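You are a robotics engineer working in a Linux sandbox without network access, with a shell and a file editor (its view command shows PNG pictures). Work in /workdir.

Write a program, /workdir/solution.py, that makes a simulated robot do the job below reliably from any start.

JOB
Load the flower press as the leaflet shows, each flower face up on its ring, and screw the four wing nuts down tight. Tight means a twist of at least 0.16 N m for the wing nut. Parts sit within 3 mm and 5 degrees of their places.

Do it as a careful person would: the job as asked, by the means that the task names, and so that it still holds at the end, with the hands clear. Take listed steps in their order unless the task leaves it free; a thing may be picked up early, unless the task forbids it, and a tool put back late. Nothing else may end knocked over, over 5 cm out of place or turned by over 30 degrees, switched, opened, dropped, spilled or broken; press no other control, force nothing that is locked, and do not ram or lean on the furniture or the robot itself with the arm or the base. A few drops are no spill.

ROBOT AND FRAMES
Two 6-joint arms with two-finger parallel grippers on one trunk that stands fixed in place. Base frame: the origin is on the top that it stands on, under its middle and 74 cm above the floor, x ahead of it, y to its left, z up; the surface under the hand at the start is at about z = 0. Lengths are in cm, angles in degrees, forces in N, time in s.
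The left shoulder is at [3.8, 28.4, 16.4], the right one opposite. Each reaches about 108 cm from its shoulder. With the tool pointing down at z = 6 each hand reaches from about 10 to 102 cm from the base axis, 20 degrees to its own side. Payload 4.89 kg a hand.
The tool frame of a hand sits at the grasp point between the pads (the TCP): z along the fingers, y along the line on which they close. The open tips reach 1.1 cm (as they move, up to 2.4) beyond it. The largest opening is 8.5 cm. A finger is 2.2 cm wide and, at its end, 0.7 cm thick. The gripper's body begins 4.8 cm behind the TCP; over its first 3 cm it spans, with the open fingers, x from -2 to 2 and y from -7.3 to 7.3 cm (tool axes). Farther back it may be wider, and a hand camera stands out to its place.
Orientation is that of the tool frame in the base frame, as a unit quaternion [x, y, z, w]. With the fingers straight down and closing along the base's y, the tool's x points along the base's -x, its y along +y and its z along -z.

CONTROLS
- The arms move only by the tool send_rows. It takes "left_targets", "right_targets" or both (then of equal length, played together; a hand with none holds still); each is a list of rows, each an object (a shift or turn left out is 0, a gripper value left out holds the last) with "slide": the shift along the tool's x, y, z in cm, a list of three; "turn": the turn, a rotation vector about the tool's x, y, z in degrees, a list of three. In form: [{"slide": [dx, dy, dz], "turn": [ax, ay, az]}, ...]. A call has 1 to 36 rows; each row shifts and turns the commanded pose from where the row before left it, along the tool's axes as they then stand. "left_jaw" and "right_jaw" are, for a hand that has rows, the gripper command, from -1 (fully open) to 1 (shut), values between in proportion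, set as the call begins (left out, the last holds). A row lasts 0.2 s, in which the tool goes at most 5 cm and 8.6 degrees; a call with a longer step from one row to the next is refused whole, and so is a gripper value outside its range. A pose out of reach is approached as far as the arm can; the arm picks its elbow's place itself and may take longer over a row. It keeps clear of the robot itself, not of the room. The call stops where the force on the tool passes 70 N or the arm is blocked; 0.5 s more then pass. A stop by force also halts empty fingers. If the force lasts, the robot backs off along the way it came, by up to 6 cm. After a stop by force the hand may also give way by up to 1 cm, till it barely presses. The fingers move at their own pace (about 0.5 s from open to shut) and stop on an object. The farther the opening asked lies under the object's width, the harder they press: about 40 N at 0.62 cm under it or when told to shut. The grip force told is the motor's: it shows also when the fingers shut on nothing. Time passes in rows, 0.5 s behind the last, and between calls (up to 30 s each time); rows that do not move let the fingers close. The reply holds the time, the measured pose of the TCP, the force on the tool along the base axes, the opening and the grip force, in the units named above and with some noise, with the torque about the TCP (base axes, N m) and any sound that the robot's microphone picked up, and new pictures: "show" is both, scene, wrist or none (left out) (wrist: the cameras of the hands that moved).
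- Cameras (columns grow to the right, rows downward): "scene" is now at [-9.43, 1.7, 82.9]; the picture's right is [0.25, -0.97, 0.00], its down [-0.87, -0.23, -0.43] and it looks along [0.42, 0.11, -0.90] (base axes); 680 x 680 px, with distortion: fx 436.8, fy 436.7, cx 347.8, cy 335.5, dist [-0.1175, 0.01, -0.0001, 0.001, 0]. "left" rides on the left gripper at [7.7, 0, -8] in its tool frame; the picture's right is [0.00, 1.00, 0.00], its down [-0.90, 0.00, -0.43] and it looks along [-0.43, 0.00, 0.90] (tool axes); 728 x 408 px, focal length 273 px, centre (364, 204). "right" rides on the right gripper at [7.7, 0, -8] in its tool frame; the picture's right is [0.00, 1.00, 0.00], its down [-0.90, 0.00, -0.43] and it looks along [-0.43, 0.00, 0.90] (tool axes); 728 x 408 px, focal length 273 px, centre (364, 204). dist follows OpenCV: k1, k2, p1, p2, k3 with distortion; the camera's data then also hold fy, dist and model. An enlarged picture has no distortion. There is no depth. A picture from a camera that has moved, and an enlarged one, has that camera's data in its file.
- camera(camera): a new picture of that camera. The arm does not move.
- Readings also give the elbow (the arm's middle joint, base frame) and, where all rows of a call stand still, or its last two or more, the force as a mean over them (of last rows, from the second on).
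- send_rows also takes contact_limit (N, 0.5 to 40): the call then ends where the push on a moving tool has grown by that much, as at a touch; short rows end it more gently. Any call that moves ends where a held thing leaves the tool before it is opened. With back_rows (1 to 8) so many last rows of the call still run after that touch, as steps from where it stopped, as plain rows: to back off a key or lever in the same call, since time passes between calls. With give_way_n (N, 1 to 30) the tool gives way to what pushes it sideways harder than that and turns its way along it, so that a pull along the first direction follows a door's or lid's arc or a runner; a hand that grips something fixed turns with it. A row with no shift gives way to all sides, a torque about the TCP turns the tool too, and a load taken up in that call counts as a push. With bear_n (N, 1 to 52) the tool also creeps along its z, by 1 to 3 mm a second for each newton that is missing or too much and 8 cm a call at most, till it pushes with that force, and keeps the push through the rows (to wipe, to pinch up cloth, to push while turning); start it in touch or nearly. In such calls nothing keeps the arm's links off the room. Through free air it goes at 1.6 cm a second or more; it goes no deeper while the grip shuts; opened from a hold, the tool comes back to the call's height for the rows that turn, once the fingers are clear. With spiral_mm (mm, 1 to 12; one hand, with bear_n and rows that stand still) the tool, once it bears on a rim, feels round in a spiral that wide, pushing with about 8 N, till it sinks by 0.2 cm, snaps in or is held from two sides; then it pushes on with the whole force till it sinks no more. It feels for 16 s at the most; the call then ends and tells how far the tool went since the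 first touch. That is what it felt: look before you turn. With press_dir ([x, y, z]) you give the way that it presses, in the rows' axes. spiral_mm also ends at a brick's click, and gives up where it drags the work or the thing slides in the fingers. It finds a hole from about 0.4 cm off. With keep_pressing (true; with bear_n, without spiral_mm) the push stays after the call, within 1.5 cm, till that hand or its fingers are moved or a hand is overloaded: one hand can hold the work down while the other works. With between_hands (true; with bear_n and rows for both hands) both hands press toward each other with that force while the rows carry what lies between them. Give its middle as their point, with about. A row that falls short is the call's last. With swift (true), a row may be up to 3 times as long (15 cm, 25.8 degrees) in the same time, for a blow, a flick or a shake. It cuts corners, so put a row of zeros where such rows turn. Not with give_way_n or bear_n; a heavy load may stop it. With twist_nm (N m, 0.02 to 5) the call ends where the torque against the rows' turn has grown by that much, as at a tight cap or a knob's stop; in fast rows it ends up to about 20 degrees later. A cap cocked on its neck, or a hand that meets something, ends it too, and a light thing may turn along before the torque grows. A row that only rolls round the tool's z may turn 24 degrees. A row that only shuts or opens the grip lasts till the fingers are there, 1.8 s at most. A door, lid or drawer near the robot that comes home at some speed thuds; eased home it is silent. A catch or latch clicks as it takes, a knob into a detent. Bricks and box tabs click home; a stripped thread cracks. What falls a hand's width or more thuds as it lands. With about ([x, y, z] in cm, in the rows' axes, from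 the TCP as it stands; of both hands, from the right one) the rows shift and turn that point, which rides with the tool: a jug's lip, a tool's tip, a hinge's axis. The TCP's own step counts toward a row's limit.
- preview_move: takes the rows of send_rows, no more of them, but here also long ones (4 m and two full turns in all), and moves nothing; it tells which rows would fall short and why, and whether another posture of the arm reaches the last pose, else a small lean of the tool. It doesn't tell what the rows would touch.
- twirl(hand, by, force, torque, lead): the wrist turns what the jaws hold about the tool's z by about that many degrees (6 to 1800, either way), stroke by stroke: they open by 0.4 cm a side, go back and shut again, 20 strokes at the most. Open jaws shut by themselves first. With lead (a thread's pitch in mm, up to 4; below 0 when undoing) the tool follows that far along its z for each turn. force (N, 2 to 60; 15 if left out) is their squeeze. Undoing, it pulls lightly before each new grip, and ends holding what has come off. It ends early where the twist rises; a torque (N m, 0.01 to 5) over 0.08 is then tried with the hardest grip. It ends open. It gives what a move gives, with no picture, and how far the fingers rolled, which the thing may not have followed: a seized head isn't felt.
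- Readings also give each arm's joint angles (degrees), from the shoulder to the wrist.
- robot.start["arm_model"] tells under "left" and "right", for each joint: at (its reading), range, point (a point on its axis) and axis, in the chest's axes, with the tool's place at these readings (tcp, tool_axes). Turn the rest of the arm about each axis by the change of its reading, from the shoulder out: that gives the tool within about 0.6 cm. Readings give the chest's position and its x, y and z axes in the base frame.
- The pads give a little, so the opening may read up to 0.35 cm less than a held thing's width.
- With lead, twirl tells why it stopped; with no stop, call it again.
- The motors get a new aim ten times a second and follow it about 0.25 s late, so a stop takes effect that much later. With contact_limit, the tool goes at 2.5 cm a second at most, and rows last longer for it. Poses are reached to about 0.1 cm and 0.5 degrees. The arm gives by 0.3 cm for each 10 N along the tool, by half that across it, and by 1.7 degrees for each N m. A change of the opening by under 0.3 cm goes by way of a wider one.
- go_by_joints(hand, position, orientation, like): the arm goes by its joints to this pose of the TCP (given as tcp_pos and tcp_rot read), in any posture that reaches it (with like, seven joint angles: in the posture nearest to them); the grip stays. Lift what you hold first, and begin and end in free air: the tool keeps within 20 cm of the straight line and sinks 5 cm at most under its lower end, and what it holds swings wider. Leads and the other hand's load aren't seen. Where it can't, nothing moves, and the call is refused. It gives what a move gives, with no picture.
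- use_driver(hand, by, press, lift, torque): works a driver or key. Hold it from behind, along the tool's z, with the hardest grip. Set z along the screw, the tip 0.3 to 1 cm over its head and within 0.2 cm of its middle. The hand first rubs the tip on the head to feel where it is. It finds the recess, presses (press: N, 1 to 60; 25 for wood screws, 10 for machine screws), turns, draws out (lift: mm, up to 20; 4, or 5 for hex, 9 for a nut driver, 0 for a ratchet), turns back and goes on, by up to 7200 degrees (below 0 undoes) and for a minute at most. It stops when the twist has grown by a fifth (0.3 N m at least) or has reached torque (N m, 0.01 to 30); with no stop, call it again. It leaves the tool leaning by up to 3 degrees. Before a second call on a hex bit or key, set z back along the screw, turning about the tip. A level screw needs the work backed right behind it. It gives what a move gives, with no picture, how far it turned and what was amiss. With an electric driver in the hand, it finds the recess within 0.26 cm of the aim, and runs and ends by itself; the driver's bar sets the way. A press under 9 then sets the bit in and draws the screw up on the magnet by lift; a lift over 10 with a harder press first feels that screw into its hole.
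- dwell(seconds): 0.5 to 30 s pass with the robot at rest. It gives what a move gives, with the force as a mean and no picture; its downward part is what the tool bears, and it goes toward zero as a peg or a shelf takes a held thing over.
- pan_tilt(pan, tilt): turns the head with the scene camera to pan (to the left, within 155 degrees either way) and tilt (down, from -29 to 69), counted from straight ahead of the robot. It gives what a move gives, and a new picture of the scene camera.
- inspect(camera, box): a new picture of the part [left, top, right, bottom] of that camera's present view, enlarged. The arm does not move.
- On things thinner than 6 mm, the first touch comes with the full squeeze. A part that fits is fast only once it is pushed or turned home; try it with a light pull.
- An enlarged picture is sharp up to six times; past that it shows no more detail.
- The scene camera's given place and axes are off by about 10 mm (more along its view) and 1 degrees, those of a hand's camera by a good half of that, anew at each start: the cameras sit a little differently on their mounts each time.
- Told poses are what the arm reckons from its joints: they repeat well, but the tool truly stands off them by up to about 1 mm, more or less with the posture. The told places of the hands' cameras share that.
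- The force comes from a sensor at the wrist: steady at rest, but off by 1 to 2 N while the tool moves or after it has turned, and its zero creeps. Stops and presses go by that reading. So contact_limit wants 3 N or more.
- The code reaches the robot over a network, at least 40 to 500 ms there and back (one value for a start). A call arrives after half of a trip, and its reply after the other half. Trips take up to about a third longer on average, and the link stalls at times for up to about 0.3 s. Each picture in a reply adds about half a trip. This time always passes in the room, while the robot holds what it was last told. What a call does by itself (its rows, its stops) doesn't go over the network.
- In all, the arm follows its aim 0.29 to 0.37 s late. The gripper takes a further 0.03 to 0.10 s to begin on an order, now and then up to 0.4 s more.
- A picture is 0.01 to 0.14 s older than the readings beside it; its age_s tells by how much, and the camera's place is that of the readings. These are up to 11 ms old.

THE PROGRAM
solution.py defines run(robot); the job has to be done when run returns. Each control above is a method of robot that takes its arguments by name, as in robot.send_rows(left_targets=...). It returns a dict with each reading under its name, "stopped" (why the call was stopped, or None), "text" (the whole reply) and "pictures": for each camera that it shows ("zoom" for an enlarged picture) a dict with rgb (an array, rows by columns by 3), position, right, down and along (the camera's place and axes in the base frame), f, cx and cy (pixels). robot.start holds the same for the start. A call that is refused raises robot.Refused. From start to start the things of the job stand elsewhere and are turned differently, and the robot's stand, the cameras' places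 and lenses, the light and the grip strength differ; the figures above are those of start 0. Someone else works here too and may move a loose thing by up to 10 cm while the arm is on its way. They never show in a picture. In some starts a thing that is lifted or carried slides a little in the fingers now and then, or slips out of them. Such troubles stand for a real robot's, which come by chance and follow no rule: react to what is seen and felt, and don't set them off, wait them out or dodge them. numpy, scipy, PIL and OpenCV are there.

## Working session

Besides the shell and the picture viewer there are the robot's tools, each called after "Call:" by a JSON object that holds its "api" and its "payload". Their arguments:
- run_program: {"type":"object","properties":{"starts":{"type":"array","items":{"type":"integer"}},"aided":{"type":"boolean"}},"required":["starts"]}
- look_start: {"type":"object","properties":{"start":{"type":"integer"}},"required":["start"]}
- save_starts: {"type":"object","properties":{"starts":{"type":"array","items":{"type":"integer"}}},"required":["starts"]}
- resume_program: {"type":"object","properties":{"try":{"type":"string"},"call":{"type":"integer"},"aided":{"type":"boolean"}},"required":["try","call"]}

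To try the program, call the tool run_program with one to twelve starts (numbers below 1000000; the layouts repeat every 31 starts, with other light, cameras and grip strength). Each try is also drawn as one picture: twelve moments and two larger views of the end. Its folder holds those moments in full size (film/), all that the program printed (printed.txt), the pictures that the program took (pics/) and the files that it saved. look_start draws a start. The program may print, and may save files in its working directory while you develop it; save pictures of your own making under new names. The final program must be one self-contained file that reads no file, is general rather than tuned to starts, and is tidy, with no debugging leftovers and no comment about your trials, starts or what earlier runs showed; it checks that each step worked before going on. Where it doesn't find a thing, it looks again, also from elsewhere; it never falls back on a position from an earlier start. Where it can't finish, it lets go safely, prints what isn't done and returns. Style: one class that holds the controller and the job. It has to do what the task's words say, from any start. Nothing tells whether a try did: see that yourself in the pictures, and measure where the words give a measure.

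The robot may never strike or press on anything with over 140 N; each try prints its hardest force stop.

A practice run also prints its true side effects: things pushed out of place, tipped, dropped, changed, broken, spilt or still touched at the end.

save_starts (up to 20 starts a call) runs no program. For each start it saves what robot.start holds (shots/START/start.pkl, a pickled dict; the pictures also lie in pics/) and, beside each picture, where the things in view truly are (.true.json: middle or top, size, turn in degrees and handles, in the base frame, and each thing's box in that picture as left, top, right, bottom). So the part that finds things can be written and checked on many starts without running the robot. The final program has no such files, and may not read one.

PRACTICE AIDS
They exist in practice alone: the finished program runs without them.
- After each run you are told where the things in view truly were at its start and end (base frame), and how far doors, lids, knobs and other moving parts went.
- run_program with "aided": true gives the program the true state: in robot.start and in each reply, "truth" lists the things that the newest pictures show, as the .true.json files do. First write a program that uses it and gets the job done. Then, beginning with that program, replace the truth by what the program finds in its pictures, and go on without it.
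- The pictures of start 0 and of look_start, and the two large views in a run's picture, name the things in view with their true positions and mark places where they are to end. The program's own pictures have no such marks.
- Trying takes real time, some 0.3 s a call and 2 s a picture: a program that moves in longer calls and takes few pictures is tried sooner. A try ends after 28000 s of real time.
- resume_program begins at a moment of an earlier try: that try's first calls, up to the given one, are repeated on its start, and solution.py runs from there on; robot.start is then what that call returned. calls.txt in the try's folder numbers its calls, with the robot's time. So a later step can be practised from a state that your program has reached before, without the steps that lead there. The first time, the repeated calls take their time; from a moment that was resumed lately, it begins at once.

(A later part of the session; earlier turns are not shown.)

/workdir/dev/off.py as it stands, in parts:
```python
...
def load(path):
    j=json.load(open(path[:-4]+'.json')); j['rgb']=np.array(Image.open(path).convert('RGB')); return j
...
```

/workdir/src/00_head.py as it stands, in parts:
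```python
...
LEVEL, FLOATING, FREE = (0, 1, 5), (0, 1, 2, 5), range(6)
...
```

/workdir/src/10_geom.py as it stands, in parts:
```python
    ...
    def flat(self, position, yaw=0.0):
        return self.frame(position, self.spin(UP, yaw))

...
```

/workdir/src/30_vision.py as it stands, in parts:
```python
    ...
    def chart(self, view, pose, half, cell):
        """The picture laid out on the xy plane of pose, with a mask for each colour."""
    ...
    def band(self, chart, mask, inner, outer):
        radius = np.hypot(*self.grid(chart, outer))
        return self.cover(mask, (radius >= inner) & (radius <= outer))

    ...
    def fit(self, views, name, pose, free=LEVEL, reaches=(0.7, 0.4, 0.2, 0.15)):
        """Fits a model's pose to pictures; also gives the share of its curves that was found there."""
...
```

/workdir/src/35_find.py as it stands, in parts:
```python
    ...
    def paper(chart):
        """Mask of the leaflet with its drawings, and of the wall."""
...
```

```bash
cd /workdir; cat src/20_motion.py src/30_vision.py
```

```text
    # -------------------------------------------------------------- motion

    def call(self, control, **arguments):
        reply = getattr(self.robot, control)(**arguments)
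        self.now.update(reply)
        return reply

    def pose(self, hand):
        return self.frame(self.now[hand + "_tcp_pos"], Rotation.from_quat(self.now[hand + "_tcp_rot"]).as_matrix())

    def width(self, hand):
        return self.now[hand + "_width"]

    def rows(self, start, poses, step, swing):
        rows = []
        for end in poses:
            distance, angle = self.gap(start, end)
            count = int(max(1, np.ceil(distance / step), np.ceil(angle / swing)))
            last = start
            for i in range(1, count + 1):
                pose = self.between(start, end, i / count)
                change = np.linalg.inv(last) @ pose
                turn = Rotation.from_matrix(change[:3, :3]).as_rotvec(degrees=True)
                rows.append({"slide": change[:3, 3].tolist(), "turn": turn.tolist()})
                last = pose
            start = end
        return rows

    def move(self, hand, *poses, step=3.0, swing=8.0, opening=None, **options):
        """Takes the tool along straight lines through the poses; returns why it stopped, if it did."""
        rows = self.rows(self.pose(hand), poses, step, swing)
        if opening is not None:
            options[hand + "_jaw"] = self.jaw_value(opening)
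        for first in range(0, len(rows), 36):
            stopped = self.call("send_rows", **{hand + "_targets": rows[first:first + 36]}, **options)["stopped"]
            if stopped:
                return stopped
        return None

    @staticmethod
    def jaw_value(opening):
        return float(np.clip(1 - opening / 4.25, -1, 1))

    def set_jaws(self, hand, opening):
        self.call("send_rows", **{hand + "_targets": [{}], hand + "_jaw": self.jaw_value(opening)})
        return self.width(hand)

    def slide(self, hand, shift, step=1.0, **options):
        """Shifts the commanded pose along the base axes and leaves its orientation alone."""
        count = int(np.clip(np.ceil(np.linalg.norm(shift) / step), 1, 36))
        row = {"slide": (self.pose(hand)[:3, :3].T @ np.asarray(shift, float) / count).tolist()}
        return self.call("send_rows", **{hand + "_targets": [row] * count}, **options)["stopped"]

    def settle(self, hand, position, within=0.04, tries=5):
        """Nudges the TCP until it stands at position; the joints stick a little."""
        for _ in range(tries):
            error = np.asarray(position) - self.pose(hand)[:3, 3]
            if np.linalg.norm(error * (1, 1, 0.5)) <= within:
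                return
            self.slide(hand, 0.8 * error)

    def travel(self, hand, goal, opening=None):
        """Goes to a pose in free air by a clear route."""
        widest = max(self.width(hand), opening or 0)
        poses = self.route(hand, self.pose(hand), goal, widest)
        if poses is None:
            raise RuntimeError(f"the {hand} hand has no clear way to {goal[:3, 3].round()}")
        kept = [pose for last, pose in zip(poses, poses[1:]) if max(self.gap(last, pose)) > 0.01] or [goal]
        stopped = self.move(hand, *kept, step=4.5, swing=8.4, opening=opening)
        distance, angle = self.gap(self.pose(hand), goal)
        if stopped or distance > 1.0 or angle > 3:
            raise RuntimeError(f"the {hand} hand did not get to {goal[:3, 3].round()}: {stopped or 'fell short'}")

    def viewpoint(self, hand, target, height, yaw=0.0, slant=0.0):
        """Tool pose that puts the camera at a height, looking at target, slant degrees off the vertical."""
        axes = self.spin(UP, yaw) @ self.spin((0, 1, 0), 180 - slant) @ self.spin(UP, 90)
        position = np.asarray(target, float) - axes[:, 2] * (height - target[2]) / -axes[2, 2]
        return self.frame(position, axes) @ np.linalg.inv(self.mounts[hand] @ self.corrections[hand])

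    # ------------------------------------------------------------ pictures

    @staticmethod
    def log_colours(rgb):
        return np.log(cv2.GaussianBlur(rgb.astype(np.float32), (0, 0), 0.6) + 3)

    def balance_colours(self, camera, picture):
        """Takes a camera's colour cast from the green table top."""
        logs = self.log_colours(picture["rgb"])
        red, blue = logs[..., 0] - logs[..., 1], logs[..., 2] - logs[..., 1]
        green = (red < -0.08) & (blue < 0.1) & (blue - red < 0.25) & (logs[..., 1] > 3.7)
        if green.mean() > 0.05:
            self.casts[camera] = np.array([np.median(red[green]), np.median(blue[green])]) - TABLE_COLOUR

    def told_pose(self, picture):
        axes = np.array([picture["right"], picture["down"], picture["along"]]).T
        return self.frame(picture["position"], Rotation.from_matrix(axes).as_matrix())

    def view(self, camera, picture):
        """A picture with its camera's corrected pose; layers are lightness, redness and blueness."""
        logs = self.log_colours(picture["rgb"])
        layers = np.dstack([logs.mean(axis=2), logs[..., 0] - logs[..., 1] - self.casts[camera][0],
                            logs[..., 2] - logs[..., 1] - self.casts[camera][1]]).astype(np.float32)
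        told = self.told_pose(picture)
        return SimpleNamespace(camera=camera, layers=layers, told=told, pose=told @ self.corrections[camera],
                               f=picture["f"], centre=np.array([picture["cx"], picture["cy"]]) - 0.5,
                               lens=picture.get("dist", (0, 0))[:2])

    def look(self, camera):
        return self.view(camera, self.call("camera", camera=camera)["pictures"][camera])

    def camera_pose(self, hand):
        return self.pose(hand) @ self.mounts[hand] @ self.corrections[hand]

    def zoom(self, hand, middle, radius):
        """An enlarged picture of what lies within radius of a point."""
        picture = self.robot.start["pictures"][hand]
        size = np.array(picture["rgb"].shape[1::-1])
        x, y, depth = self.apply(np.linalg.inv(self.camera_pose(hand)), middle)
        centre = np.array([x, y]) * picture["f"] / depth + (picture["cx"], picture["cy"])
        half = size / size[1] * np.clip(picture["f"] * radius / depth, size[1] / 12, size[1] / 2)
        centre = np.clip(centre, half, size - half)
        box = [int(round(value)) for value in (*(centre - half), *(centre + half))]
        return self.view(hand, self.call("inspect", camera=hand, box=box)["pictures"]["zoom"])

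    def project(self, view, points):
        local = self.apply(np.linalg.inv(view.pose), points)
        plane = local[..., :2] / np.maximum(local[..., 2:], 1e-3)
        square = np.minimum((plane ** 2).sum(axis=-1, keepdims=True), 2.5)
        return view.f * plane * (1 + view.lens[0] * square + view.lens[1] * square ** 2) + view.centre

    def sample(self, view, points):
        """The layers at a 2-D array of places; nan outside the picture."""
        pixels = np.clip(self.project(view, points), -9, 9999).astype(np.float32)
        return cv2.remap(view.layers, pixels[..., 0], pixels[..., 1], cv2.INTER_LINEAR,
                         borderMode=cv2.BORDER_CONSTANT, borderValue=(np.nan,) * 3)

    def chart(self, view, pose, half, cell):
        """The picture laid out on the xy plane of pose, with a mask for each colour."""
        steps = np.arange(-round(half / cell), round(half / cell) + 1) * cell
        local = np.stack([*np.meshgrid(steps, steps, indexing="ij"), np.zeros((len(steps),) * 2)], axis=-1)
        places = self.apply(pose, local)
        layers = self.sample(view, places)
        light, red, blue = layers.transpose(2, 0, 1)
        return SimpleNamespace(
            pose=pose, cell=cell, places=places, seen=np.isfinite(light), light=np.nan_to_num(light, nan=4.5),
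            green=(red < -0.1) & (blue < -0.03) & (blue > -0.45) & (blue - red < 0.22),
            blue=(red < -0.1) & (blue - red >= 0.22),
            wood=(red > 0.1) & (red < 0.38) & (blue < -0.2) & (blue > -0.58),
            brown=(red >= 0.3) & (blue < -0.12) & (blue > -0.7),
            yellow=(blue <= -0.58) & (red < 0.4),
            pink=(red > 0.65) & (blue > 0.1),
            grey=(np.abs(red) < 0.11) & (blue > -0.17) & (blue < 0.13))

    def table_chart(self, view, height):
        """A coarse chart of what a picture shows of the level at that height."""
        axis, camera = view.pose[:3, 2], view.pose[:3, 3]
        middle = camera + axis * (camera[2] - height) / max(-axis[2], 0.5)
        return self.chart(view, self.flat((*middle[:2], height)), min(1.3 * camera[2], 62), 0.16)

    @staticmethod
    def grid(chart, half):
        steps = np.arange(-round(half / chart.cell), round(half / chart.cell) + 1) * chart.cell
        return np.meshgrid(steps, steps, indexing="ij")

    @staticmethod
    def cover(mask, shape):
        """For each cell, the mean of mask under a shape centred there."""
        return cv2.filter2D(mask.astype(np.float32), -1, shape.astype(np.float32) / shape.sum(),
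                            borderType=cv2.BORDER_CONSTANT)

    def band(self, chart, mask, inner, outer):
        radius = np.hypot(*self.grid(chart, outer))
        return self.cover(mask, (radius >= inner) & (radius <= outer))

    @staticmethod
    def peaks(chart, score, least, apart):
        """Cells of the best scores, no two nearer than apart."""
        score, found = score.copy(), []
        while score.max() > least and len(found) < 10:
            cell = np.unravel_index(score.argmax(), score.shape)
            found.append(cell)
            score[np.linalg.norm(chart.places - chart.places[cell], axis=2) < apart] = -np.inf
        return found

    def best_turns(self, chart, score_at, half, turns, least, apart):
        """Poses where score_at(x, y), given a turned grid, is best."""
        x, y = self.grid(chart, half)
        scores = np.array([score_at(x * np.cos(a) + y * np.sin(a), y * np.cos(a) - x * np.sin(a))
                           for a in np.radians(turns)])
        return [self.frame(chart.places[cell], chart.pose[:3, :3] @ self.spin(UP, turns[scores[:, *cell].argmax()]))
                for cell in self.peaks(chart, scores.max(axis=0), least, apart)]

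    @staticmethod
    def dark_lines(chart):
        size = int(0.4 / chart.cell) * 2 + 1
        closed = cv2.morphologyEx(chart.light, cv2.MORPH_CLOSE, np.ones((size, size), np.uint8))
        return np.clip((closed - chart.light - 0.04) / 0.12, 0, 1)

    # ------------------------------------------------------- model fitting

    @staticmethod
    def circles(centres, radius, mix, kind, count=36):
        """Model curve. mix weighs the layers; kind is a dark 'line', or an 'edge' that rises outward."""
        angles = np.linspace(0, 2 * np.pi, count, endpoint=False)
        normals = np.c_[np.cos(angles), np.sin(angles), np.zeros(count)]
        points = np.vstack([np.asarray(centre, float) + radius * normals for centre in centres])
        return SimpleNamespace(points=points, normals=np.tile(normals, (len(centres), 1)), mix=mix, kind=kind)

    def square(self, half, span, mix):
        side = np.c_[np.full(20, half), np.linspace(-span, span, 20), np.zeros(20)]
        turns = [self.spin(UP, 90 * k).T for k in range(4)]
        return SimpleNamespace(points=np.vstack([side @ turn for turn in turns]), mix=mix, kind="edge",
                               normals=np.vstack([np.tile(turn[0], (20, 1)) for turn in turns]))

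    def make_models(self):
        """Curves that each part shows, in the frame of the middle of its upper face."""
        corners = np.c_[CORNERS, np.zeros(4)]
        return {
            "pad": [self.circles(corners * RING_OFFSET, RING_RADIUS, LIGHT, "line"),
                    self.circles([ORIGIN], MIDDLE_RING_RADIUS, LIGHT, "line")],
            "board": [self.circles([ORIGIN], BOARD_RING_RADIUS, LIGHT, "line", 72),
                      self.square(BOARD_HALF, 7.2, (0, -1, 0))],
            "base": [self.square(BASE_HALF, 7.2, (0, -1, 0))],
        }

    def trace(self, view, model, pose, reach):
        """Searches across a model's curves; gives their points, normals and the rays to what was found."""
        steps = np.linspace(-reach, reach, 41)
        step, points, normals, rays = steps[1] - steps[0], [], [], []
        pixel = np.linalg.norm(pose[:3, 3] - view.pose[:3, 3]) / view.f
        for curve in model:
            profiles = self.sample(view, self.apply(
                pose, curve.points[:, None] + steps[:, None] * curve.normals[:, None])) @ np.array(curve.mix, float)
            seen = np.isfinite(profiles).all(axis=1)
            if not seen.any():
                continue
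            order, blur = (2, max(0.05, pixel)) if curve.kind == "line" else (1, pixel)
            response = ndimage.gaussian_filter1d(profiles[seen], max(1.0, blur / step), axis=1, order=order,
                                                 mode="nearest")
            best = response[:, 1:-1].argmax(axis=1) + 1
            before, peak, after = (response[np.arange(len(best)), best + k] for k in (-1, 0, 1))
            offset = steps[best] + step * np.clip((before - after) / np.minimum(
                2 * (before - 2 * peak + after), -1e-9), -1, 1)
            strong = peak > max(0.3 * np.percentile(peak, 70), 0)
            points.append(curve.points[seen][strong])
            normals.append(curve.normals[seen][strong])
            found = self.apply(pose, points[-1] + offset[strong, None] * normals[-1])
            rays.append(self.apply(np.linalg.inv(view.pose), found))
        return [np.vstack(part + [np.zeros((0, 3))]) for part in (points, normals, rays)]

    def misfit(self, traced, camera, pose):
        """How far each traced point lies off its curve, in cm."""
        points, normals, rays = traced
        local = np.linalg.inv(pose) @ camera
        rays = rays @ local[:3, :3].T
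        hits = local[:3, 3] + rays * ((points[:, 2] - local[2, 3]) / rays[:, 2])[:, None]
        return ((hits - points) * normals).sum(axis=1)

    def nudged(self, pose, change):
        """pose after a shift (cm) and a turn (degrees) along its own axes."""
        return pose @ self.frame(change[:3], cv2.Rodrigues(np.radians(change[3:6]))[0])

    def fit(self, views, name, pose, free=LEVEL, reaches=(0.7, 0.4, 0.2, 0.15)):
        """Fits a model's pose to pictures; also gives the share of its curves that was found there."""
        model, free = self.models[name], np.eye(6)[list(free)]
        for reach in reaches:
            traces = [self.trace(view, model, pose, reach) for view in views]
            if sum(len(traced[0]) for traced in traces) < 12:
                return pose, 0.0

            def errors(change):
                moved = self.nudged(pose, change @ free)
                return np.concatenate([self.misfit(traced, view.pose, moved) for traced, view in zip(traces, views)])

            solved = least_squares(errors, np.zeros(len(free)), loss="cauchy", f_scale=reach / 6, max_nfev=25)
            pose = self.nudged(pose, solved.x @ free)
        total = len(views) * sum(len(curve.points) for curve in model)
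        return pose, (np.abs(solved.fun) < reaches[-1] / 3).sum() / total

    def solve_correction(self, views, name, poses):
        """The camera's offset from its told pose that makes all pictures agree on one place of a part."""
        traces = [self.trace(view, self.models[name], pose, 0.2) for view, pose in zip(views, poses)]
        level = np.eye(6)[list(LEVEL)]

        def errors(change):
            correction, pose = self.nudged(np.eye(4), change[:6]), self.nudged(poses[0], change[6:] @ level)
            return np.concatenate([self.misfit(traced, view.told @ correction, pose)
                                   for traced, view in zip(traces, views)] + [change[:6] * 0.02])

        change = np.zeros(9)
        for scale in (0.5, 0.05):
            solved = least_squares(errors, change, loss="soft_l1", f_scale=scale)
            change = solved.x
        return self.nudged(np.eye(4), change[:6]), np.median(np.abs(solved.fun))
```

```bash
cd /workdir; cat src/35_find.py src/50_pads.py dev/hooks.py dev/mk.sh dev/off.py dev/o4.py dev/e5.py dev/e6.py
```

```text
    # ------------------------------------------------------------- finders

    def find_pads(self, view, height=BLOCK_TOP + PAD_THICK):
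        """Poses of the upper faces of pads that lie near that height."""
        chart = self.table_chart(view, height)
        blue = self.band(chart, chart.blue, 0, 6.5) > 0.55
        lines = cv2.GaussianBlur(self.dark_lines(chart), (0, 0), 1.0)

        def score(x, y):
            rings = np.abs(np.hypot(np.abs(x) - RING_OFFSET, np.abs(y) - RING_OFFSET) - RING_RADIUS) < 0.15
            return (self.cover(lines, rings) - self.cover(lines, np.hypot(x, y) < 6)) * blue

        fits = [self.fit([view], "pad", pose) for pose in self.best_turns(chart, score, 6, range(0, 90, 6), 0.08, 9)]
        return [pose for pose, share in fits if share > 0.55]

    def find_boards(self, view, height=BLOCK_TOP + BOARD_THICK):
        chart = self.table_chart(view, height)
        lines = self.dark_lines(chart)
        ring = self.band(chart, lines, BOARD_RING_RADIUS - 0.2, BOARD_RING_RADIUS + 0.2)
        score = (ring - self.band(chart, lines, 4.7, 6)) * (self.band(chart, chart.wood, 4.7, 7.5) > 0.6)
        fits = []
        for cell in self.peaks(chart, score, 0.12, 9):
            near = self.chart(view, self.flat(chart.places[cell]), 11.5, 0.16)
            x, y = self.grid(near, 11.5)
            turns = np.radians(np.arange(0, 90, 2))
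            inside = [near.wood[np.maximum(np.abs(x * np.cos(a) + y * np.sin(a)),
                                           np.abs(y * np.cos(a) - x * np.sin(a))) < BOARD_HALF].mean() for a in turns]
            fits.append(self.fit([view], "board", self.flat(chart.places[cell], np.degrees(turns[np.argmax(inside)]))))
        return [pose for pose, share in fits if share > 0.5]

    def find_bases(self, view):
        chart = self.table_chart(view, BASE_TOP)
        plain = self.band(chart, self.dark_lines(chart), 0, 4.5) < 0.03

        def score(x, y):
            size = np.maximum(np.abs(x), np.abs(y))
            return plain * (self.cover(chart.wood, size < BASE_HALF - 0.3)
                            + self.cover(chart.green, (size > BASE_HALF + 0.5) & (size < BASE_HALF + 1.5)) / 2)

        poses = self.best_turns(chart, score, 13.5, range(-45, 45, 4), 1.1, 12)
        fits = [self.fit([view], "base", pose, reaches=(1.0, 0.6, 0.4, 0.3)) for pose in poses]
        return [pose for pose, share in fits if share > 0.4]

    @staticmethod
    def paper(chart):
        """Mask of the leaflet with its drawings, and of the wall."""
        bright = chart.grey & (chart.light > np.median(chart.light[chart.green]) + 0.1 if chart.green.any() else True)
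        labels, _ = ndimage.label(ndimage.binary_closing(bright, iterations=int(0.35 / chart.cell)))
        large = np.bincount(labels.ravel()) * chart.cell ** 2 > 80
        large[0] = False
        rest, _ = ndimage.label(~large[labels] & chart.seen)
        table = np.bincount(rest.ravel(), chart.green.ravel()) * chart.cell ** 2 > 15
        table[0] = False
        return ~table[rest] & chart.seen

    def find_daisies(self, view, height=FLOWER_TOP):
        chart = self.table_chart(view, height)
        score = np.minimum(self.band(chart, chart.yellow, 0, 0.4), self.band(chart, chart.grey, 0.85, 1.4))
        score -= self.band(chart, chart.grey, 2.3, 3.0) + self.paper(chart)
        return [self.flat(chart.places[cell]) for cell in self.peaks(chart, score, 0.45, 3)]

    def find_gerberas(self, view, height=FLOWER_TOP):
        chart = self.table_chart(view, height)
        score = self.band(chart, chart.pink, 1.0, 2.3) - self.band(chart, chart.pink, 3.0, 3.6) - self.paper(chart)
        return [self.flat(chart.places[cell]) for cell in self.peaks(chart, score, 0.6, 4)]

    def find_washers(self, view, height=WASHER_TOP):
        chart = self.table_chart(view, height)
        metal = chart.seen & ~(chart.wood | chart.green | chart.brown | chart.yellow | chart.blue | chart.pink)
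        score = (self.band(chart, metal, 0.6, 1.05) - self.band(chart, metal, 1.45, 1.9)
                 - 0.6 * self.band(chart, metal | chart.yellow, 0, 0.25) - self.paper(chart))
        return [self.flat(chart.places[cell]) for cell in self.peaks(chart, score, 0.55, 2.2)]

    def find_nuts(self, view, height=BOSS_HEIGHT):
        chart = self.table_chart(view, height)
        brass = chart.yellow & ~self.paper(chart) & (self.band(chart, chart.grey, 0, 1.5) < 0.45)
        labels, count = ndimage.label(ndimage.binary_dilation(brass, iterations=2))
        poses = []
        for label in range(1, count + 1):
            places = chart.places[brass & (labels == label)]
            if 1.0 < len(places) * chart.cell ** 2 < 9:
                wings = np.linalg.eigh(np.cov(places[:, :2].T))[1][:, 1]
                poses.append(self.flat(places.mean(axis=0), np.degrees(np.arctan2(wings[1], wings[0]))))
        return poses

    # ---------------------------------------------------------------- pads

    def pinch_pose(self, side, flip, lift, tilt, depth, opening, pivot):
        """Tool pose whose lower finger carries the edge of a pad.

        side is the pad's frame when it lies flat: origin under its middle, x away from the hand. The
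        pad is raised by the angle lift about a line pivot beyond its middle, the fingers slope by
        tilt and reach depth past the edge. flip picks the side of the hand that the camera is on.
        """
        edge = np.array([pivot, 0, 0]) + self.spin((0, 1, 0), lift) @ (-PAD_HALF - pivot, 0, 0)
        along, _, across = self.spin((0, 1, 0), tilt).T
        position = edge + across * opening / 2 - along * (self.tip_reach(opening) - depth)
        return side @ self.frame(position, np.array([np.cross(flip * across, along), flip * across, along]).T)


import pickle, os
def show(s,h,tag=''):
    t=s.now
    print(tag, h, t['t'], t[h+'_tcp_pos'], t[h+'_tcp_rot'], 'F', t[h+'_wrist_force'], 'T', t[h+'_torque'], 'w', t[h+'_width'], t[h+'_finger_force'], t.get('stopped') or '')
def truth(rep,name):
    return [(t['centre'],t['yaw'],t['tilt']) for t in rep.get('truth',[]) if t['name']==name]
#!/bin/bash
cat /workdir/src/[0-8]*.py /workdir/dev/hooks.py "$@" > /workdir/solution.py
import glob,json,pickle,numpy as np
src=''.join(open(f).read() for f in sorted(glob.glob('/workdir/src/[0-8]*.py')))
exec(compile(src,'sol','exec'))
class Fake:
    class Refused(Exception): pass
    def __init__(s,n): s.start=pickle.load(open(f'/workdir/shots/{n}/start.pkl','rb'))
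def things(n):
    T={}
    for c in ['scene','left','right']:
        for t in json.load(open(f'/workdir/shots/{n}/pics/000_{c}.true.json'))['things']: T[(t['name'],tuple(t['centre']))]=t
    return list(T.values())
from PIL import Image
def load(path):
    j=json.load(open(path[:-4]+'.json')); j['rgb']=np.array(Image.open(path).convert('RGB')); return j
def replay(run):
    """FlowerPress on a finished run's start pictures."""
    n=int(run.rstrip('/').split('start')[-1]); f=Fake(n if n<16 else 0)
    f.start['pictures']={c:load(f'{run}/pics/000_{c}.png') for c in('scene','left','right')}
    return FlowerPress(f)
exec(open('/workdir/dev/off.py').read())
import sys,time
for run in sys.argv[1:]:
    s=replay(run); print(run)
    for f in sorted(glob.glob(run+'/pics/*.png'))[3:]:
        cam=f.split('_')[-1][:-4]; pic=load(f)
        if cam=='zoom': continue
        v=s.view(cam,pic); t=time.time(); o=[]
        for n in ('pads','boards','bases','daisies','gerberas','washers','nuts'):
            r=getattr(s,'find_'+n)(v)
            if r: o.append(n+' '+''.join(f"({p[0,3]:.0f},{p[1,3]:.0f})" for p in r))
        print(' ',cam,' '.join(o),f'{time.time()-t:.1f}s')
def run(robot):
    s=FlowerPress(robot); h='left'
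    press=s.flat([30.68,12.9,0],0)
    s.add_obstacle('base',press,8,8,1.8)
    for c in CORNERS: s.add_obstacle(c,press@s.frame([6.2*c[0],6.2*c[1],0]),.4,.4,7.7)
    pads=truth(robot.start,'blotter pad')
    for i,p in enumerate(pads): s.add_obstacle(i,s.flat(p[0],p[1]),7.4,7.4,3.2)
    s.obstacles['leaf']=(np.linalg.inv(s.frame([62.2,8,13.3],s.spin((0,1,0),36))),np.array([.3,21,16.4])); s.add_obstacle('pot',s.flat([61,59,0]),8,8,15)
    s.travel('right',s.pointing_down([30.7,2,24],90))
    for n,i in enumerate([1,2,0]):
        p=pads[i]; opts=[]
        dest=press@s.flat([0,0,1.8+.7*n],-90)
        for k in range(4):
            for flip in (1,-1):
                side=s.flat([p[0][0],p[0][1],2.5],p[1]+90*k)
                ins=s.pinch_pose(side,flip,-1.5,45,1.5,3.5,4.5)
                out=s.shifted(ins,-side[:3,0]*2.5)
                seq=[s.shifted(out,UP*8),out,ins,s.pinch_pose(side,flip,24,24,1.5,.7,4.5)]
                seq.append(s.shifted(seq[-1],UP*8))
                c1=s.clearance(h,s.line(*seq),3.5,ignore=(i,))
                low=s.pinch_pose(dest,flip,24,24,1.5,.7,7.4)
                c2=s.clearance(h,s.line(s.shifted(low,UP*8),low,s.pinch_pose(dest,flip,0,55,0,2.5,7.4)),2.5,ignore=('base',i,'table'))
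                c3=s.clearance(h,s.line(*seq),3.5,ignore=(i,'table'))
                if c1>-.3: opts.append((min(c3,c2),k,flip,side,seq,low))
        _,k,flip,side,seq,low=max(opts,key=lambda o:o[0])
        print(_,k,flip)
        s.travel(h,seq[0],3.5); s.move(h,seq[1]); s.move(h,seq[2],step=.8); show(s,h,'in')
        s.call('camera',camera=h)
        s.move(h,*[s.pinch_pose(side,flip,a,t,1.5,3.5,4.5) for a,t in ((2,42),(7,37),(12,31))],s.pinch_pose(side,flip,24,24,1.5,.7,4.5),step=.7,swing=3); show(s,h,'raised')
        s.call('camera',camera=h)
        s.set_jaws(h,0); show(s,h,'closed')
        s.move(h,seq[-1],step=1.5); r=s.call('camera',camera=h); show(s,h,'up'); print(truth(r,'blotter pad'))
        s.add_obstacle(i,s.flat(p[0],p[1]),4.5,4.5,2.5); s.load[h]=np.array([(x,0,8.3+z,.9) for x in np.linspace(-6.6,6.6,7) for z in np.linspace(-6.6,6.6,7) if abs(x)+abs(z)<11.5])
        s.travel(h,s.shifted(low,UP*7)); r=s.call('camera',camera='right'); show(s,h,'hover'); print(truth(r,'blotter pad'))
        s.move(h,s.shifted(low,UP*.3),step=1); show(s,h,'low'); r=s.call('camera',camera='right'); print(truth(r,'blotter pad'))
        s.move(h,low,step=.2); show(s,h,'low')
        s.load[h]=np.zeros((0,4)); s.set_jaws(h,2.2); r=s.call('camera',camera='right'); print(truth(r,'blotter pad'))
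        s.move(h,*[s.pinch_pose(dest,flip,a,t,d,2.2,7.4) for a,t,d in ((18,27,1.5),(13,35,1.5),(9,42,1.5),(7,50,1.3),(4,54,.6),(2,55,.1))],step=.5,swing=3); show(s,h,'down')
        r=s.call('camera',camera='right'); print(truth(r,'blotter pad'))
        s.move(h,s.pinch_pose(dest,flip,2,55,-1,2.2,7.4),step=.2); s.slide(h,[0,3,6],step=2)
        r=s.call('camera',camera='right'); print('END',truth(r,'blotter pad'))

    h='right'
    s.travel(h,s.pointing_down([40,-50,14],0))
    for tilt,w in ((5,.7),(15,.7),(25,.7),(15,3.5),(30,3.5)):
        side=s.flat([55,-52,0],0); P=s.pinch_pose(side,1,0,tilt,1.5,w,0); P[2,3]=9
        s.travel(h,P,w); s.slide(h,[0,0,-8.5],step=.25,contact_limit=4); print(tilt,w,s.now['right_tcp_pos'],'model gap',s.clearance(h,[s.pose(h)]))
        s.slide(h,[0,0,6])
def run(robot):
    s=FlowerPress(robot)
    p=robot.start['pictures']['scene']; c=p['position']-p['along']*p['position'][2]/p['along'][2]; print(c.round(1))
    for h in ('left','right'): s.slide(h,[0,0,40-s.pose(h)[2,3]],step=4)
    for h,dx,dy in (('right',0,-45),('left',2,32),('left',-12,32),('left',None,0),('right',2,-6),('right',-16,-22),('right',0,-45)):
        if dx is None: s.travel(h,s.pointing_down([20,85,30],45)); continue
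        s.travel(h,s.viewpoint(h,c+[dx,dy,0],45,0,0)); s.look(h)
    s.travel(h,s.pointing_down([20,-85,30],-45)); s.look('scene')
```

View /workdir/start0/pics/000_scene.png

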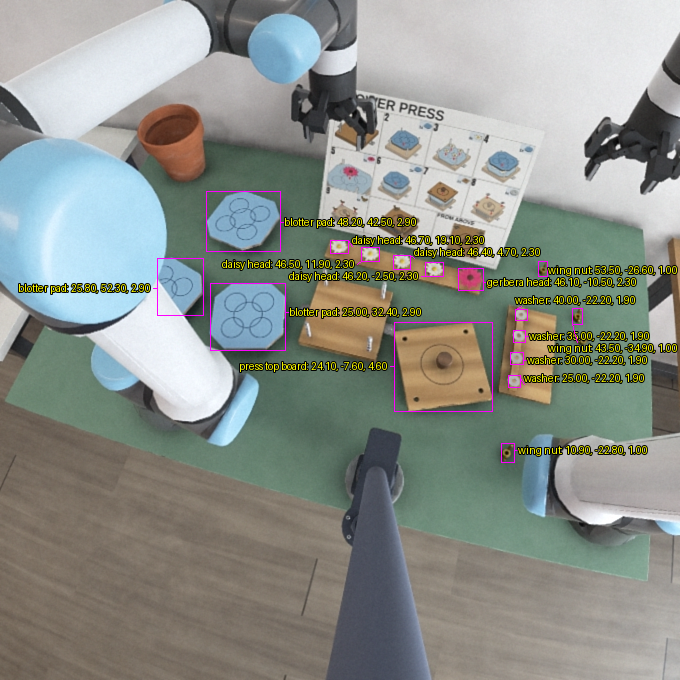

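```bash
cd /workdir; ls runs/011_start5 runs/011_start5/pics runs/004_start0/pics shots/0/pics; python3 -c "
import json
j=json.load(open('shots/0/pics/000_scene.true.json'))
for t in j['things']: print({k:v for k,v in t.items() if k!='box'})
print([k for k in j])
"; nproc
```

```text
runs/004_start0/pics:
000_left.json
000_left.png
000_right.json
000_right.png
000_scene.json
000_scene.png
004_left.json
004_left.png
005_zoom.json
005_zoom.png
009_left.json
009_left.png
010_zoom.json
010_zoom.png
014_left.json
014_left.png
015_zoom.json
015_zoom.png
018_left.json
018_left.png
019_zoom.json
019_zoom.png
026_right.json
026_right.png
027_zoom.json
027_zoom.png
030_right.json
030_right.png
031_zoom.json
031_zoom.png
035_right.json
035_right.png
036_zoom.json
036_zoom.png
040_right.json
040_right.png
041_zoom.json
041_zoom.png
044_right.json
044_right.png
045_zoom.json
045_zoom.png
048_right.json
048_right.png
049_zoom.json
049_zoom.png
053_right.json
053_right.png
054_zoom.json
054_zoom.png
057_right.json
057_right.png
058_zoom.json
058_zoom.png
062_right.json
062_right.png
063_zoom.json
063_zoom.png
066_right.json
066_right.png
067_zoom.json
067_zoom.png
071_right.json
071_right.png
072_zoom.json
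072_zoom.png
075_right.json
075_right.png
076_zoom.json
076_zoom.png

runs/011_start5:
calls.txt
film
film.png
pics
printed.txt
solution.py

runs/011_start5/pics:
000_left.json
000_left.png
000_right.json
000_right.png
000_scene.json
000_scene.png
005_right.json
005_right.png
007_left.json
007_left.png
010_left.json
010_left.png
014_right.json
014_right.png
016_right.json
016_right.png
019_right.json
019_right.png
021_scene.json
021_scene.png

shots/0/pics:
000_left.json
000_left.png
000_left.true.json
000_right.json
000_right.png
000_right.true.json
000_scene.json
000_scene.png
000_scene.true.json
{'name': 'blotter pad', 'centre': [25.0, 32.4, 2.9], 'size': [14.8, 14.8, 0.7], 'yaw': -75.0, 'tilt': 0, 'foot_top_z': [2.5, 3.2]}
{'name': 'blotter pad', 'centre': [25.8, 52.3, 2.9], 'size': [14.8, 14.8, 0.7], 'yaw': -108.0, 'tilt': 0, 'foot_top_z': [2.5, 3.2]}
{'name': 'blotter pad', 'centre': [48.2, 42.5, 2.9], 'size': [14.8, 14.8, 0.7], 'yaw': -101.0, 'tilt': 0, 'foot_top_z': [2.5, 3.2]}
{'name': 'daisy head', 'centre': [46.7, 19.1, 2.3], 'size': [4.0, 4.0, 0.5], 'yaw': -91.0, 'tilt': 0, 'foot_top_z': [2.0, 2.5]}
{'name': 'daisy head', 'centre': [46.5, 11.9, 2.3], 'size': [4.0, 4.0, 0.5], 'yaw': -91.0, 'tilt': 0, 'foot_top_z': [2.0, 2.5]}
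{'name': 'daisy head', 'centre': [46.4, 4.7, 2.3], 'size': [4.0, 4.0, 0.5], 'yaw': -91.0, 'tilt': 0, 'foot_top_z': [2.0, 2.5]}
{'name': 'daisy head', 'centre': [46.2, -2.5, 2.3], 'size': [4.0, 4.0, 0.5], 'yaw': -91.0, 'tilt': 0, 'foot_top_z': [2.0, 2.5]}
{'name': 'gerbera head', 'centre': [46.1, -10.5, 2.3], 'size': [5.5, 5.5, 0.5], 'yaw': -91.0, 'tilt': 0, 'foot_top_z': [2.0, 2.5]}
{'name': 'press top board', 'centre': [24.1, -7.6, 4.6], 'size': [16.0, 16.0, 4.2], 'yaw': -68.0, 'tilt': 0, 'foot_top_z': [2.5, 6.7]}
{'name': 'washer', 'centre': [25.0, -22.2, 1.9], 'size': [2.4, 2.3, 0.2], 'yaw': -90.0, 'tilt': 0, 'foot_top_z': [1.8, 2.0]}
{'name': 'washer', 'centre': [30.0, -22.2, 1.9], 'size': [2.4, 2.3, 0.2], 'yaw': -90.0, 'tilt': 0, 'foot_top_z': [1.8, 2.0]}
{'name': 'washer', 'centre': [35.0, -22.2, 1.9], 'size': [2.4, 2.3, 0.2], 'yaw': -90.0, 'tilt': 0, 'foot_top_z': [1.8, 2.0]}
{'name': 'washer', 'centre': [40.0, -22.2, 1.9], 'size': [2.4, 2.3, 0.2], 'yaw': -90.0, 'tilt': 0, 'foot_top_z': [1.8, 2.0]}
{'name': 'wing nut', 'centre': [43.5, -34.9, 1.0], 'size': [3.8, 1.7, 2.1], 'yaw': 174.0, 'tilt': 0, 'foot_top_z': [0.0, 2.1]}
{'name': 'wing nut', 'centre': [53.5, -26.6, 1.0], 'size': [3.8, 1.7, 2.1], 'yaw': -13.0, 'tilt': 0, 'foot_top_z': [0.0, 2.1]}
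{'name': 'wing nut', 'centre': [10.9, -22.8, 1.0], 'size': [3.8, 1.7, 2.1], 'yaw': 160.0, 'tilt': 0, 'foot_top_z': [0.0, 2.1]}
['time_s', 'things']
2
```

```bash
cd /workdir; cat dev/mont.py; python3 dev/mont.py /tmp/m.png 3 0.65 runs/004_start0/pics/*_zoom.png
```

```text
import sys
from PIL import Image
out,cols,scale=sys.argv[1],int(sys.argv[2]),float(sys.argv[3])
ims=[Image.open(f).convert('RGB') for f in sys.argv[4:]]
ims=[i.resize((int(i.width*scale),int(i.height*scale)),Image.LANCZOS) for i in ims]
w=max(i.width for i in ims);h=max(i.height for i in ims)
W=Image.new('RGB',(w*cols,h*((len(ims)+cols-1)//cols)))
for k,i in enumerate(ims): W.paste(i,((k%cols)*w,(k//cols)*h))
W.save(out)
```

View /tmp/m.png

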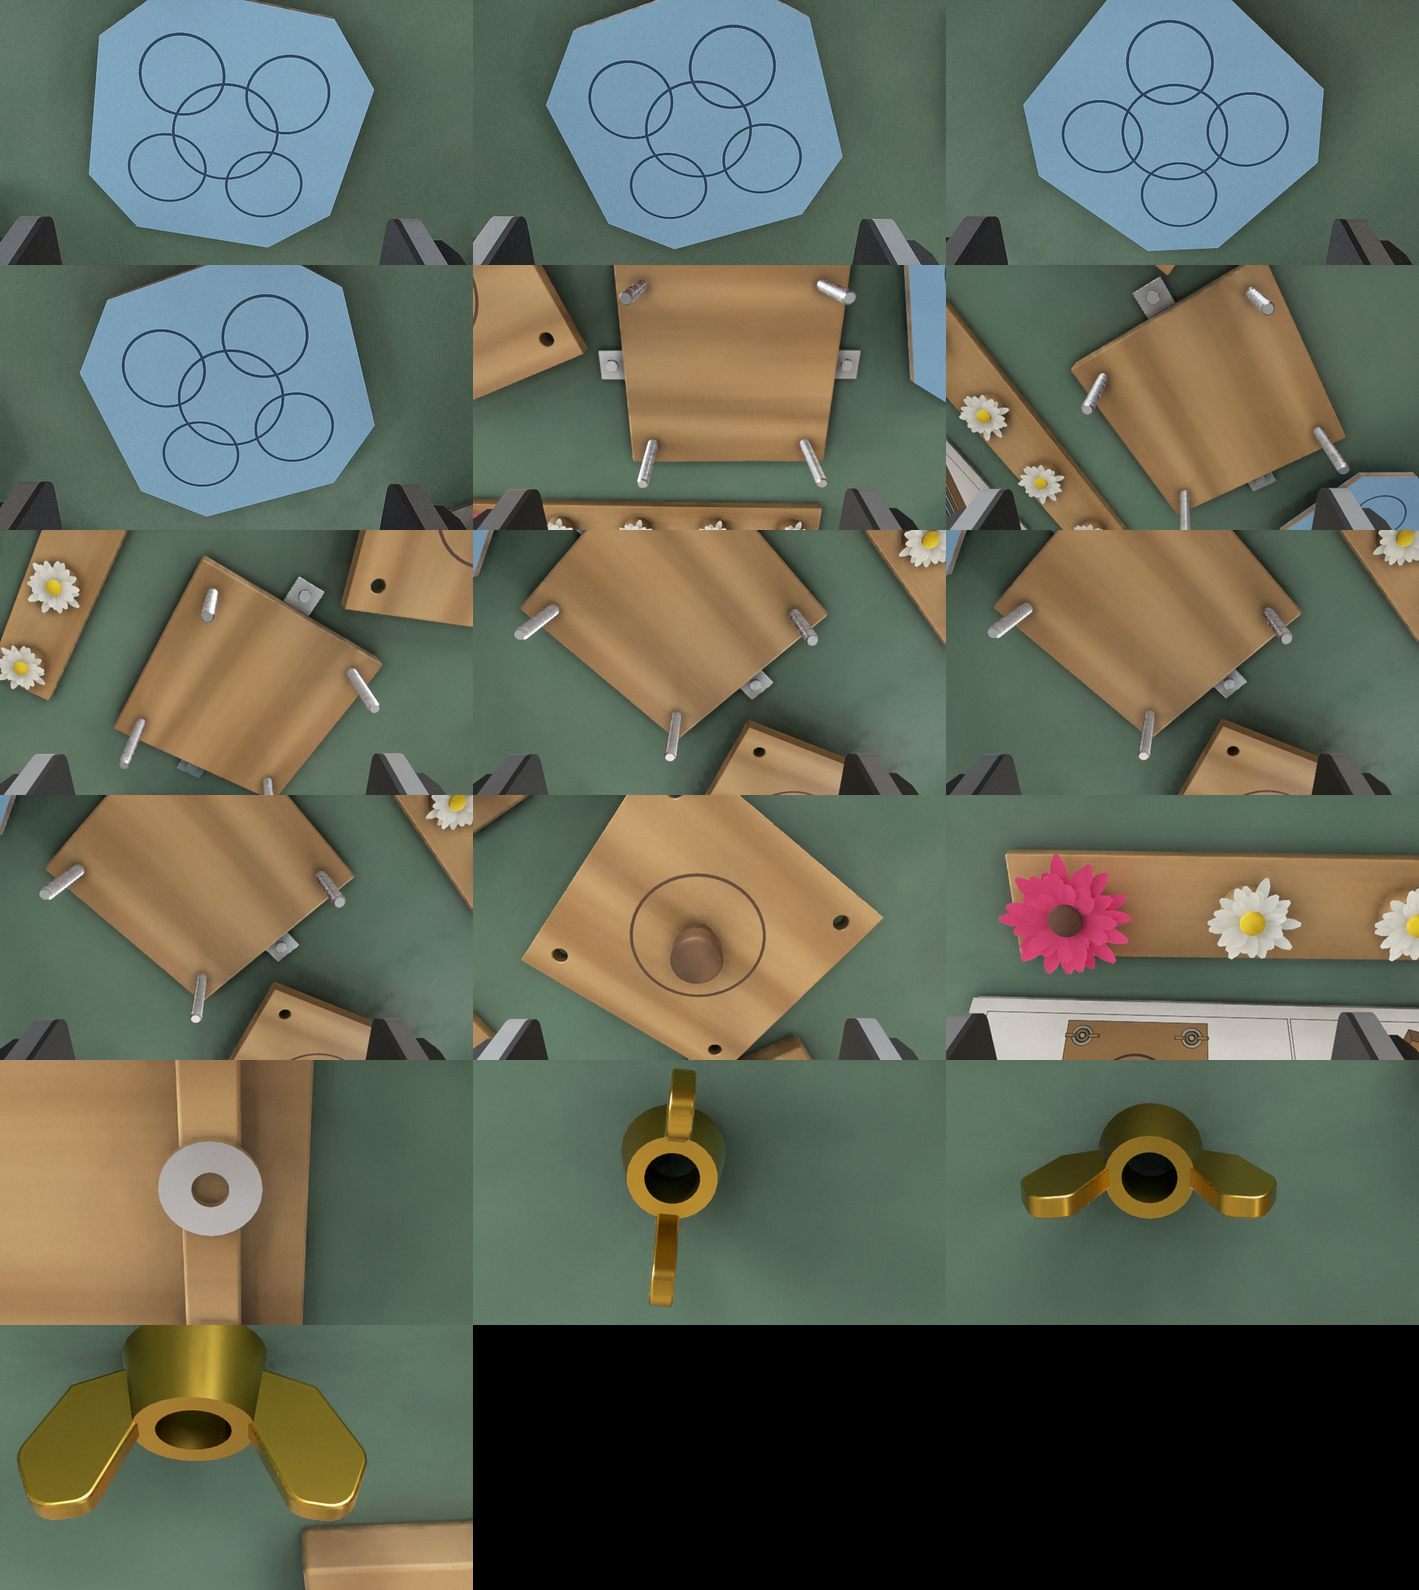

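```bash
cd /workdir; python3 - <<'E'
import re
p='src/35_find.py'; t=open(p).read()
t=t.replace('self.fit([view], "pad", pose) for','self.fit([view], "pad", pose, FLOATING) for')
t=t.replace('''            fits.append(self.fit([view], "board", self.flat(chart.places[cell], np.degrees(turns[np.argmax(inside)]))))''','''            pose = self.flat(chart.places[cell], np.degrees(turns[np.argmax(inside)]))
            fits.append(self.fit([view], "board", pose, FLOATING))''')
t=t.replace('self.fit([view], "base", pose, reaches=(1.0, 0.6, 0.4, 0.3))','self.fit([view], "base", pose, FLOATING, (1.0, 0.6, 0.4, 0.3))')
t=t.replace('''        metal = chart.seen & ~(chart.wood | chart.green | chart.brown | chart.yellow | chart.blue | chart.pink)
        score = (self.band(chart, metal, 0.6, 1.05) - self.band(chart, metal, 1.45, 1.9)
                 - 0.6 * self.band(chart, metal | chart.yellow, 0, 0.25) - self.paper(chart))
''','''        score = (self.band(chart, chart.grey, 0.6, 1.0) - self.band(chart, chart.grey, 1.45, 1.9)
                 - self.band(chart, chart.yellow, 0, 0.5) - self.paper(chart))
''')
open(p,'w').write(t)
E
python3 dev/o4.py runs/011_start{5,7,11,12}; tail -n 30 runs/011_start5/printed.txt
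```

```text
runs/011_start5
  right bases (32,3) daisies (47,-8)(47,-1)(47,6)(47,13) washers (30,-31)(35,-32)(40,-32)(45,-32)(48,-66)(2,11)(13,-93)(2,7)(64,-83)(1,-16) nuts (13,-17)(20,0)(37,-46)(43,-38) 2.9s
  left pads (16,22)(54,29)(26,46) bases (31,5) daisies (47,-1)(47,-8)(47,6)(47,13) gerberas (47,-16) washers (31,13)(37,-7)(4,4)(49,69)(3,19)(3,-3) nuts (12,-17)(19,-0) 2.8s
  left pads (26,46) bases (31,5) daisies (47,-8)(47,-1) gerberas (47,-16) washers (31,13)(-6,-17)(9,48)(52,-16)(7,42)(-10,-13) nuts (12,-17)(19,-0) 3.1s
  right pads (17,22)(27,46) boards (33,-13) bases (32,3) daisies (47,-7)(47,-0)(47,7)(47,14) washers (29,-31)(34,-31)(39,-32)(44,-32)(32,12)(3,5)(65,-43)(65,51)(3,-55) nuts (13,-16)(20,1)(36,-45)(43,-39) 3.1s
  right pads (17,22) boards (33,-13) daisies (47,-8)(47,-1)(47,7) gerberas (46,-15) washers (-12,4)(-14,1)(33,-29)(28,-31)(48,36)(9,-54)(-15,-15)(-8,9)(-14,-10)(10,-63) nuts (12,-17)(20,1)(36,-46) 3.1s
  right bases (32,3) daisies (47,-8)(47,-1)(47,13)(47,6) washers (30,-32)(35,-32)(40,-32)(45,-32)(13,-93)(2,12)(48,-66)(1,3)(64,-83)(9,-94) nuts (13,-17)(20,0)(37,-46)(44,-38) 3.1s
  scene bases (29,4) gerberas (46,-15) washers (29,-31)(34,-31)(39,-31)(44,-31)(30,13)(2,-3)(-16,58)(2,5)(-0,-3)(-12,55) nuts (11,-16)(19,1)(36,-44)(43,-38) 3.3s
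runs/011_start7
  right bases (31,11) daisies (46,17)(46,10)(47,3)(45,24) gerberas (48,-5) washers (24,-31)(28,-29)(32,-26)(37,-23)(31,2)(16,-82) nuts (16,-27)(33,-30)(39,-6)(46,-23) 2.8s
  left pads (24,53)(26,31)(51,40) bases (30,15) daisies (44,25)(45,18)(46,4)(45,11) gerberas (47,-4) washers (31,-5)(56,78)(79,-5)(18,2)(23,19)(21,15)(44,3)(79,9)(44,10)(43,17) nuts (38,-4) 3.0s
  left pads (26,31)(24,53)(51,40) bases (30,14) daisies (45,18)(44,25)(46,4)(45,11) gerberas (47,-4) washers (17,2)(22,2)(4,3)(25,-5)(3,-2)(3,8)(29,-5)(65,28)(65,76)(26,-2) nuts (33,106)(38,-4) 3.0s
  right pads (27,30)(25,52)(52,40) bases (31,13) daisies (45,25)(45,17)(46,10)(47,3) gerberas (48,-4) washers (37,-23)(31,4)(31,22)(17,-43)(20,-43)(25,-40) nuts (16,-26)(33,-31)(39,-5)(46,-22) 2.8s
  right pads (27,30)(52,40) boards (23,-7) bases (30,12) daisies (45,24)(47,3)(46,10) gerberas (47,-5) washers (24,-31)(28,-28)(32,-26)(36,-23)(30,3)(-1,4)(6,-59)(61,45)(61,-28)(19,53) nuts (15,-26)(33,-30)(39,-6) 2.9s
  right bases (31,11) daisies (45,24)(45,17)(46,10)(47,3) gerberas (48,-5) washers (24,-31)(28,-29)(32,-26)(36,-23)(31,2) nuts (16,-27)(33,-30)(39,-6) 2.8s
  scene boards (22,-8) bases (30,11) gerberas (49,-6) washers (25,-33)(29,-31)(33,-28)(38,-25)(31,3)(31,21)(-17,65)(-13,64)(-10,61)(3,77) nuts (16,-28)(35,-32)(41,-7)(48,-25) 2.9s
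runs/011_start11
  right pads (24,-2) boards (30,-36) bases (31,-18) daisies (46,-16)(46,-9)(46,-23)(46,-30) washers (26,-56)(31,-56)(36,-56)(41,-56)(36,-85)(-3,-44)(60,-78)(60,-1)(60,-105) nuts (17,-30)(21,-49)(34,-26)(43,-49)(54,-55) 2.7s
  left pads (24,-2)(16,20)(47,9) bases (31,-17) daisies (47,-14)(47,-29)(47,-21)(46,-7) washers (-1,-0)(25,-27)(13,-36)(3,-36)(4,-2)(-1,32)(61,-3) nuts (18,-29) 2.5s
  left pads (16,20)(24,-1) bases (31,-16) washers (47,77)(2,-35)(12,-35)(-11,51)(-14,-5)(-15,-10)(48,45)(-15,22)(5,0)(-13,55) nuts (18,-29) 2.1s
  right pads (24,-2)(16,20) boards (31,-35) bases (31,-17) daisies (46,-8)(46,-22)(46,-29)(46,-15) washers (26,-55)(31,-55)(36,-56)(41,-56)(31,-26)(30,-8)(5,2)(2,-57)(61,31)(61,-66) nuts (17,-29)(21,-48)(31,-53)(43,-48) 2.3s
  right pads (24,-2)(16,20) boards (30,-36) washers (30,-26)(-5,5)(-13,7)(36,-81)(43,-54)(44,16)(11,-44)(-8,-7)(4,1)(1,2) nuts (17,-30)(21,-48)(43,-48) 2.1s
  right pads (24,-2) boards (30,-36) bases (31,-18) daisies (46,-16)(46,-9)(46,-23) washers (26,-56)(31,-56)(36,-56)(41,-56)(59,-77)(60,-1)(59,-105)(-3,-44) nuts (17,-30)(21,-49)(43,-49)(54,-55) 2.2s
  scene pads (15,21)(24,-0) bases (29,-15) gerberas (49,-36) washers (31,-25)(-29,43)(-4,50)(-29,36)(31,-7)(-7,50)(33,50)(33,-45)(-8,41)(-24,47) nuts (18,-29)(45,-48)(57,-54) 2.3s
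runs/011_start12
  right boards (32,-19) bases (31,1) daisies (47,12)(47,-9)(47,-2)(47,5) washers (23,-33)(28,-34)(33,-35)(38,-36)(-2,-11)(-2,-3) nuts (11,-9)(46,-28)(55,-42) 2.1s
  left pads (19,18)(29,43)(48,30) bases (31,4) daisies (47,-8)(47,-1)(47,6) gerberas (47,-16) washers (31,13)(-0,-13)(46,69)(-0,-8)(-1,16)(-1,49)(-0,93)(-1,-4)(-1,86)(23,5) nuts (8,-21)(10,-8) 2.2s
  left pads (29,43)(19,18) bases (30,4) washers (-10,-19)(-14,82)(11,46)(48,93)(-14,-19)(8,43)(-14,51)(48,-18)(26,-9)(-14,39) nuts (8,-21)(10,-7) 2.0s
  right pads (19,17) boards (32,-18) bases (31,2) daisies (46,-9)(46,-2)(46,5) gerberas (46,-17) washers (33,-35)(38,-36)(28,-34)(23,-33)(31,-7)(31,11)(-0,4)(-0,-5)(62,48)(20,55) nuts (7,-22)(10,-8) 2.2s
  right pads (19,17) boards (31,-19) washers (23,-33)(28,-34)(33,-35)(38,-36)(30,-8)(26,11)(-13,3)(9,-55)(-18,6)(-9,4) nuts (8,-22)(10,-8) 2.2s
  right boards (32,-19) bases (31,1) daisies (47,5)(47,-2)(47,12)(46,-9) washers (24,-33)(28,-34)(33,-35)(38,-36)(-2,-11)(-2,-4)(0,-50)(-2,6) nuts (11,-9)(46,-29)(55,-42) 2.1s
  scene pads (18,19) boards (30,-16) bases (28,3) gerberas (45,-15) washers (22,-31)(27,-32)(32,-33)(37,-33)(29,-6)(29,12)(-33,59)(38,-3)(38,10)(2,-3) nuts (6,-20)(9,-7)(44,-26)(53,-39) 2.4s
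[32.5  7.6  0. ]
```

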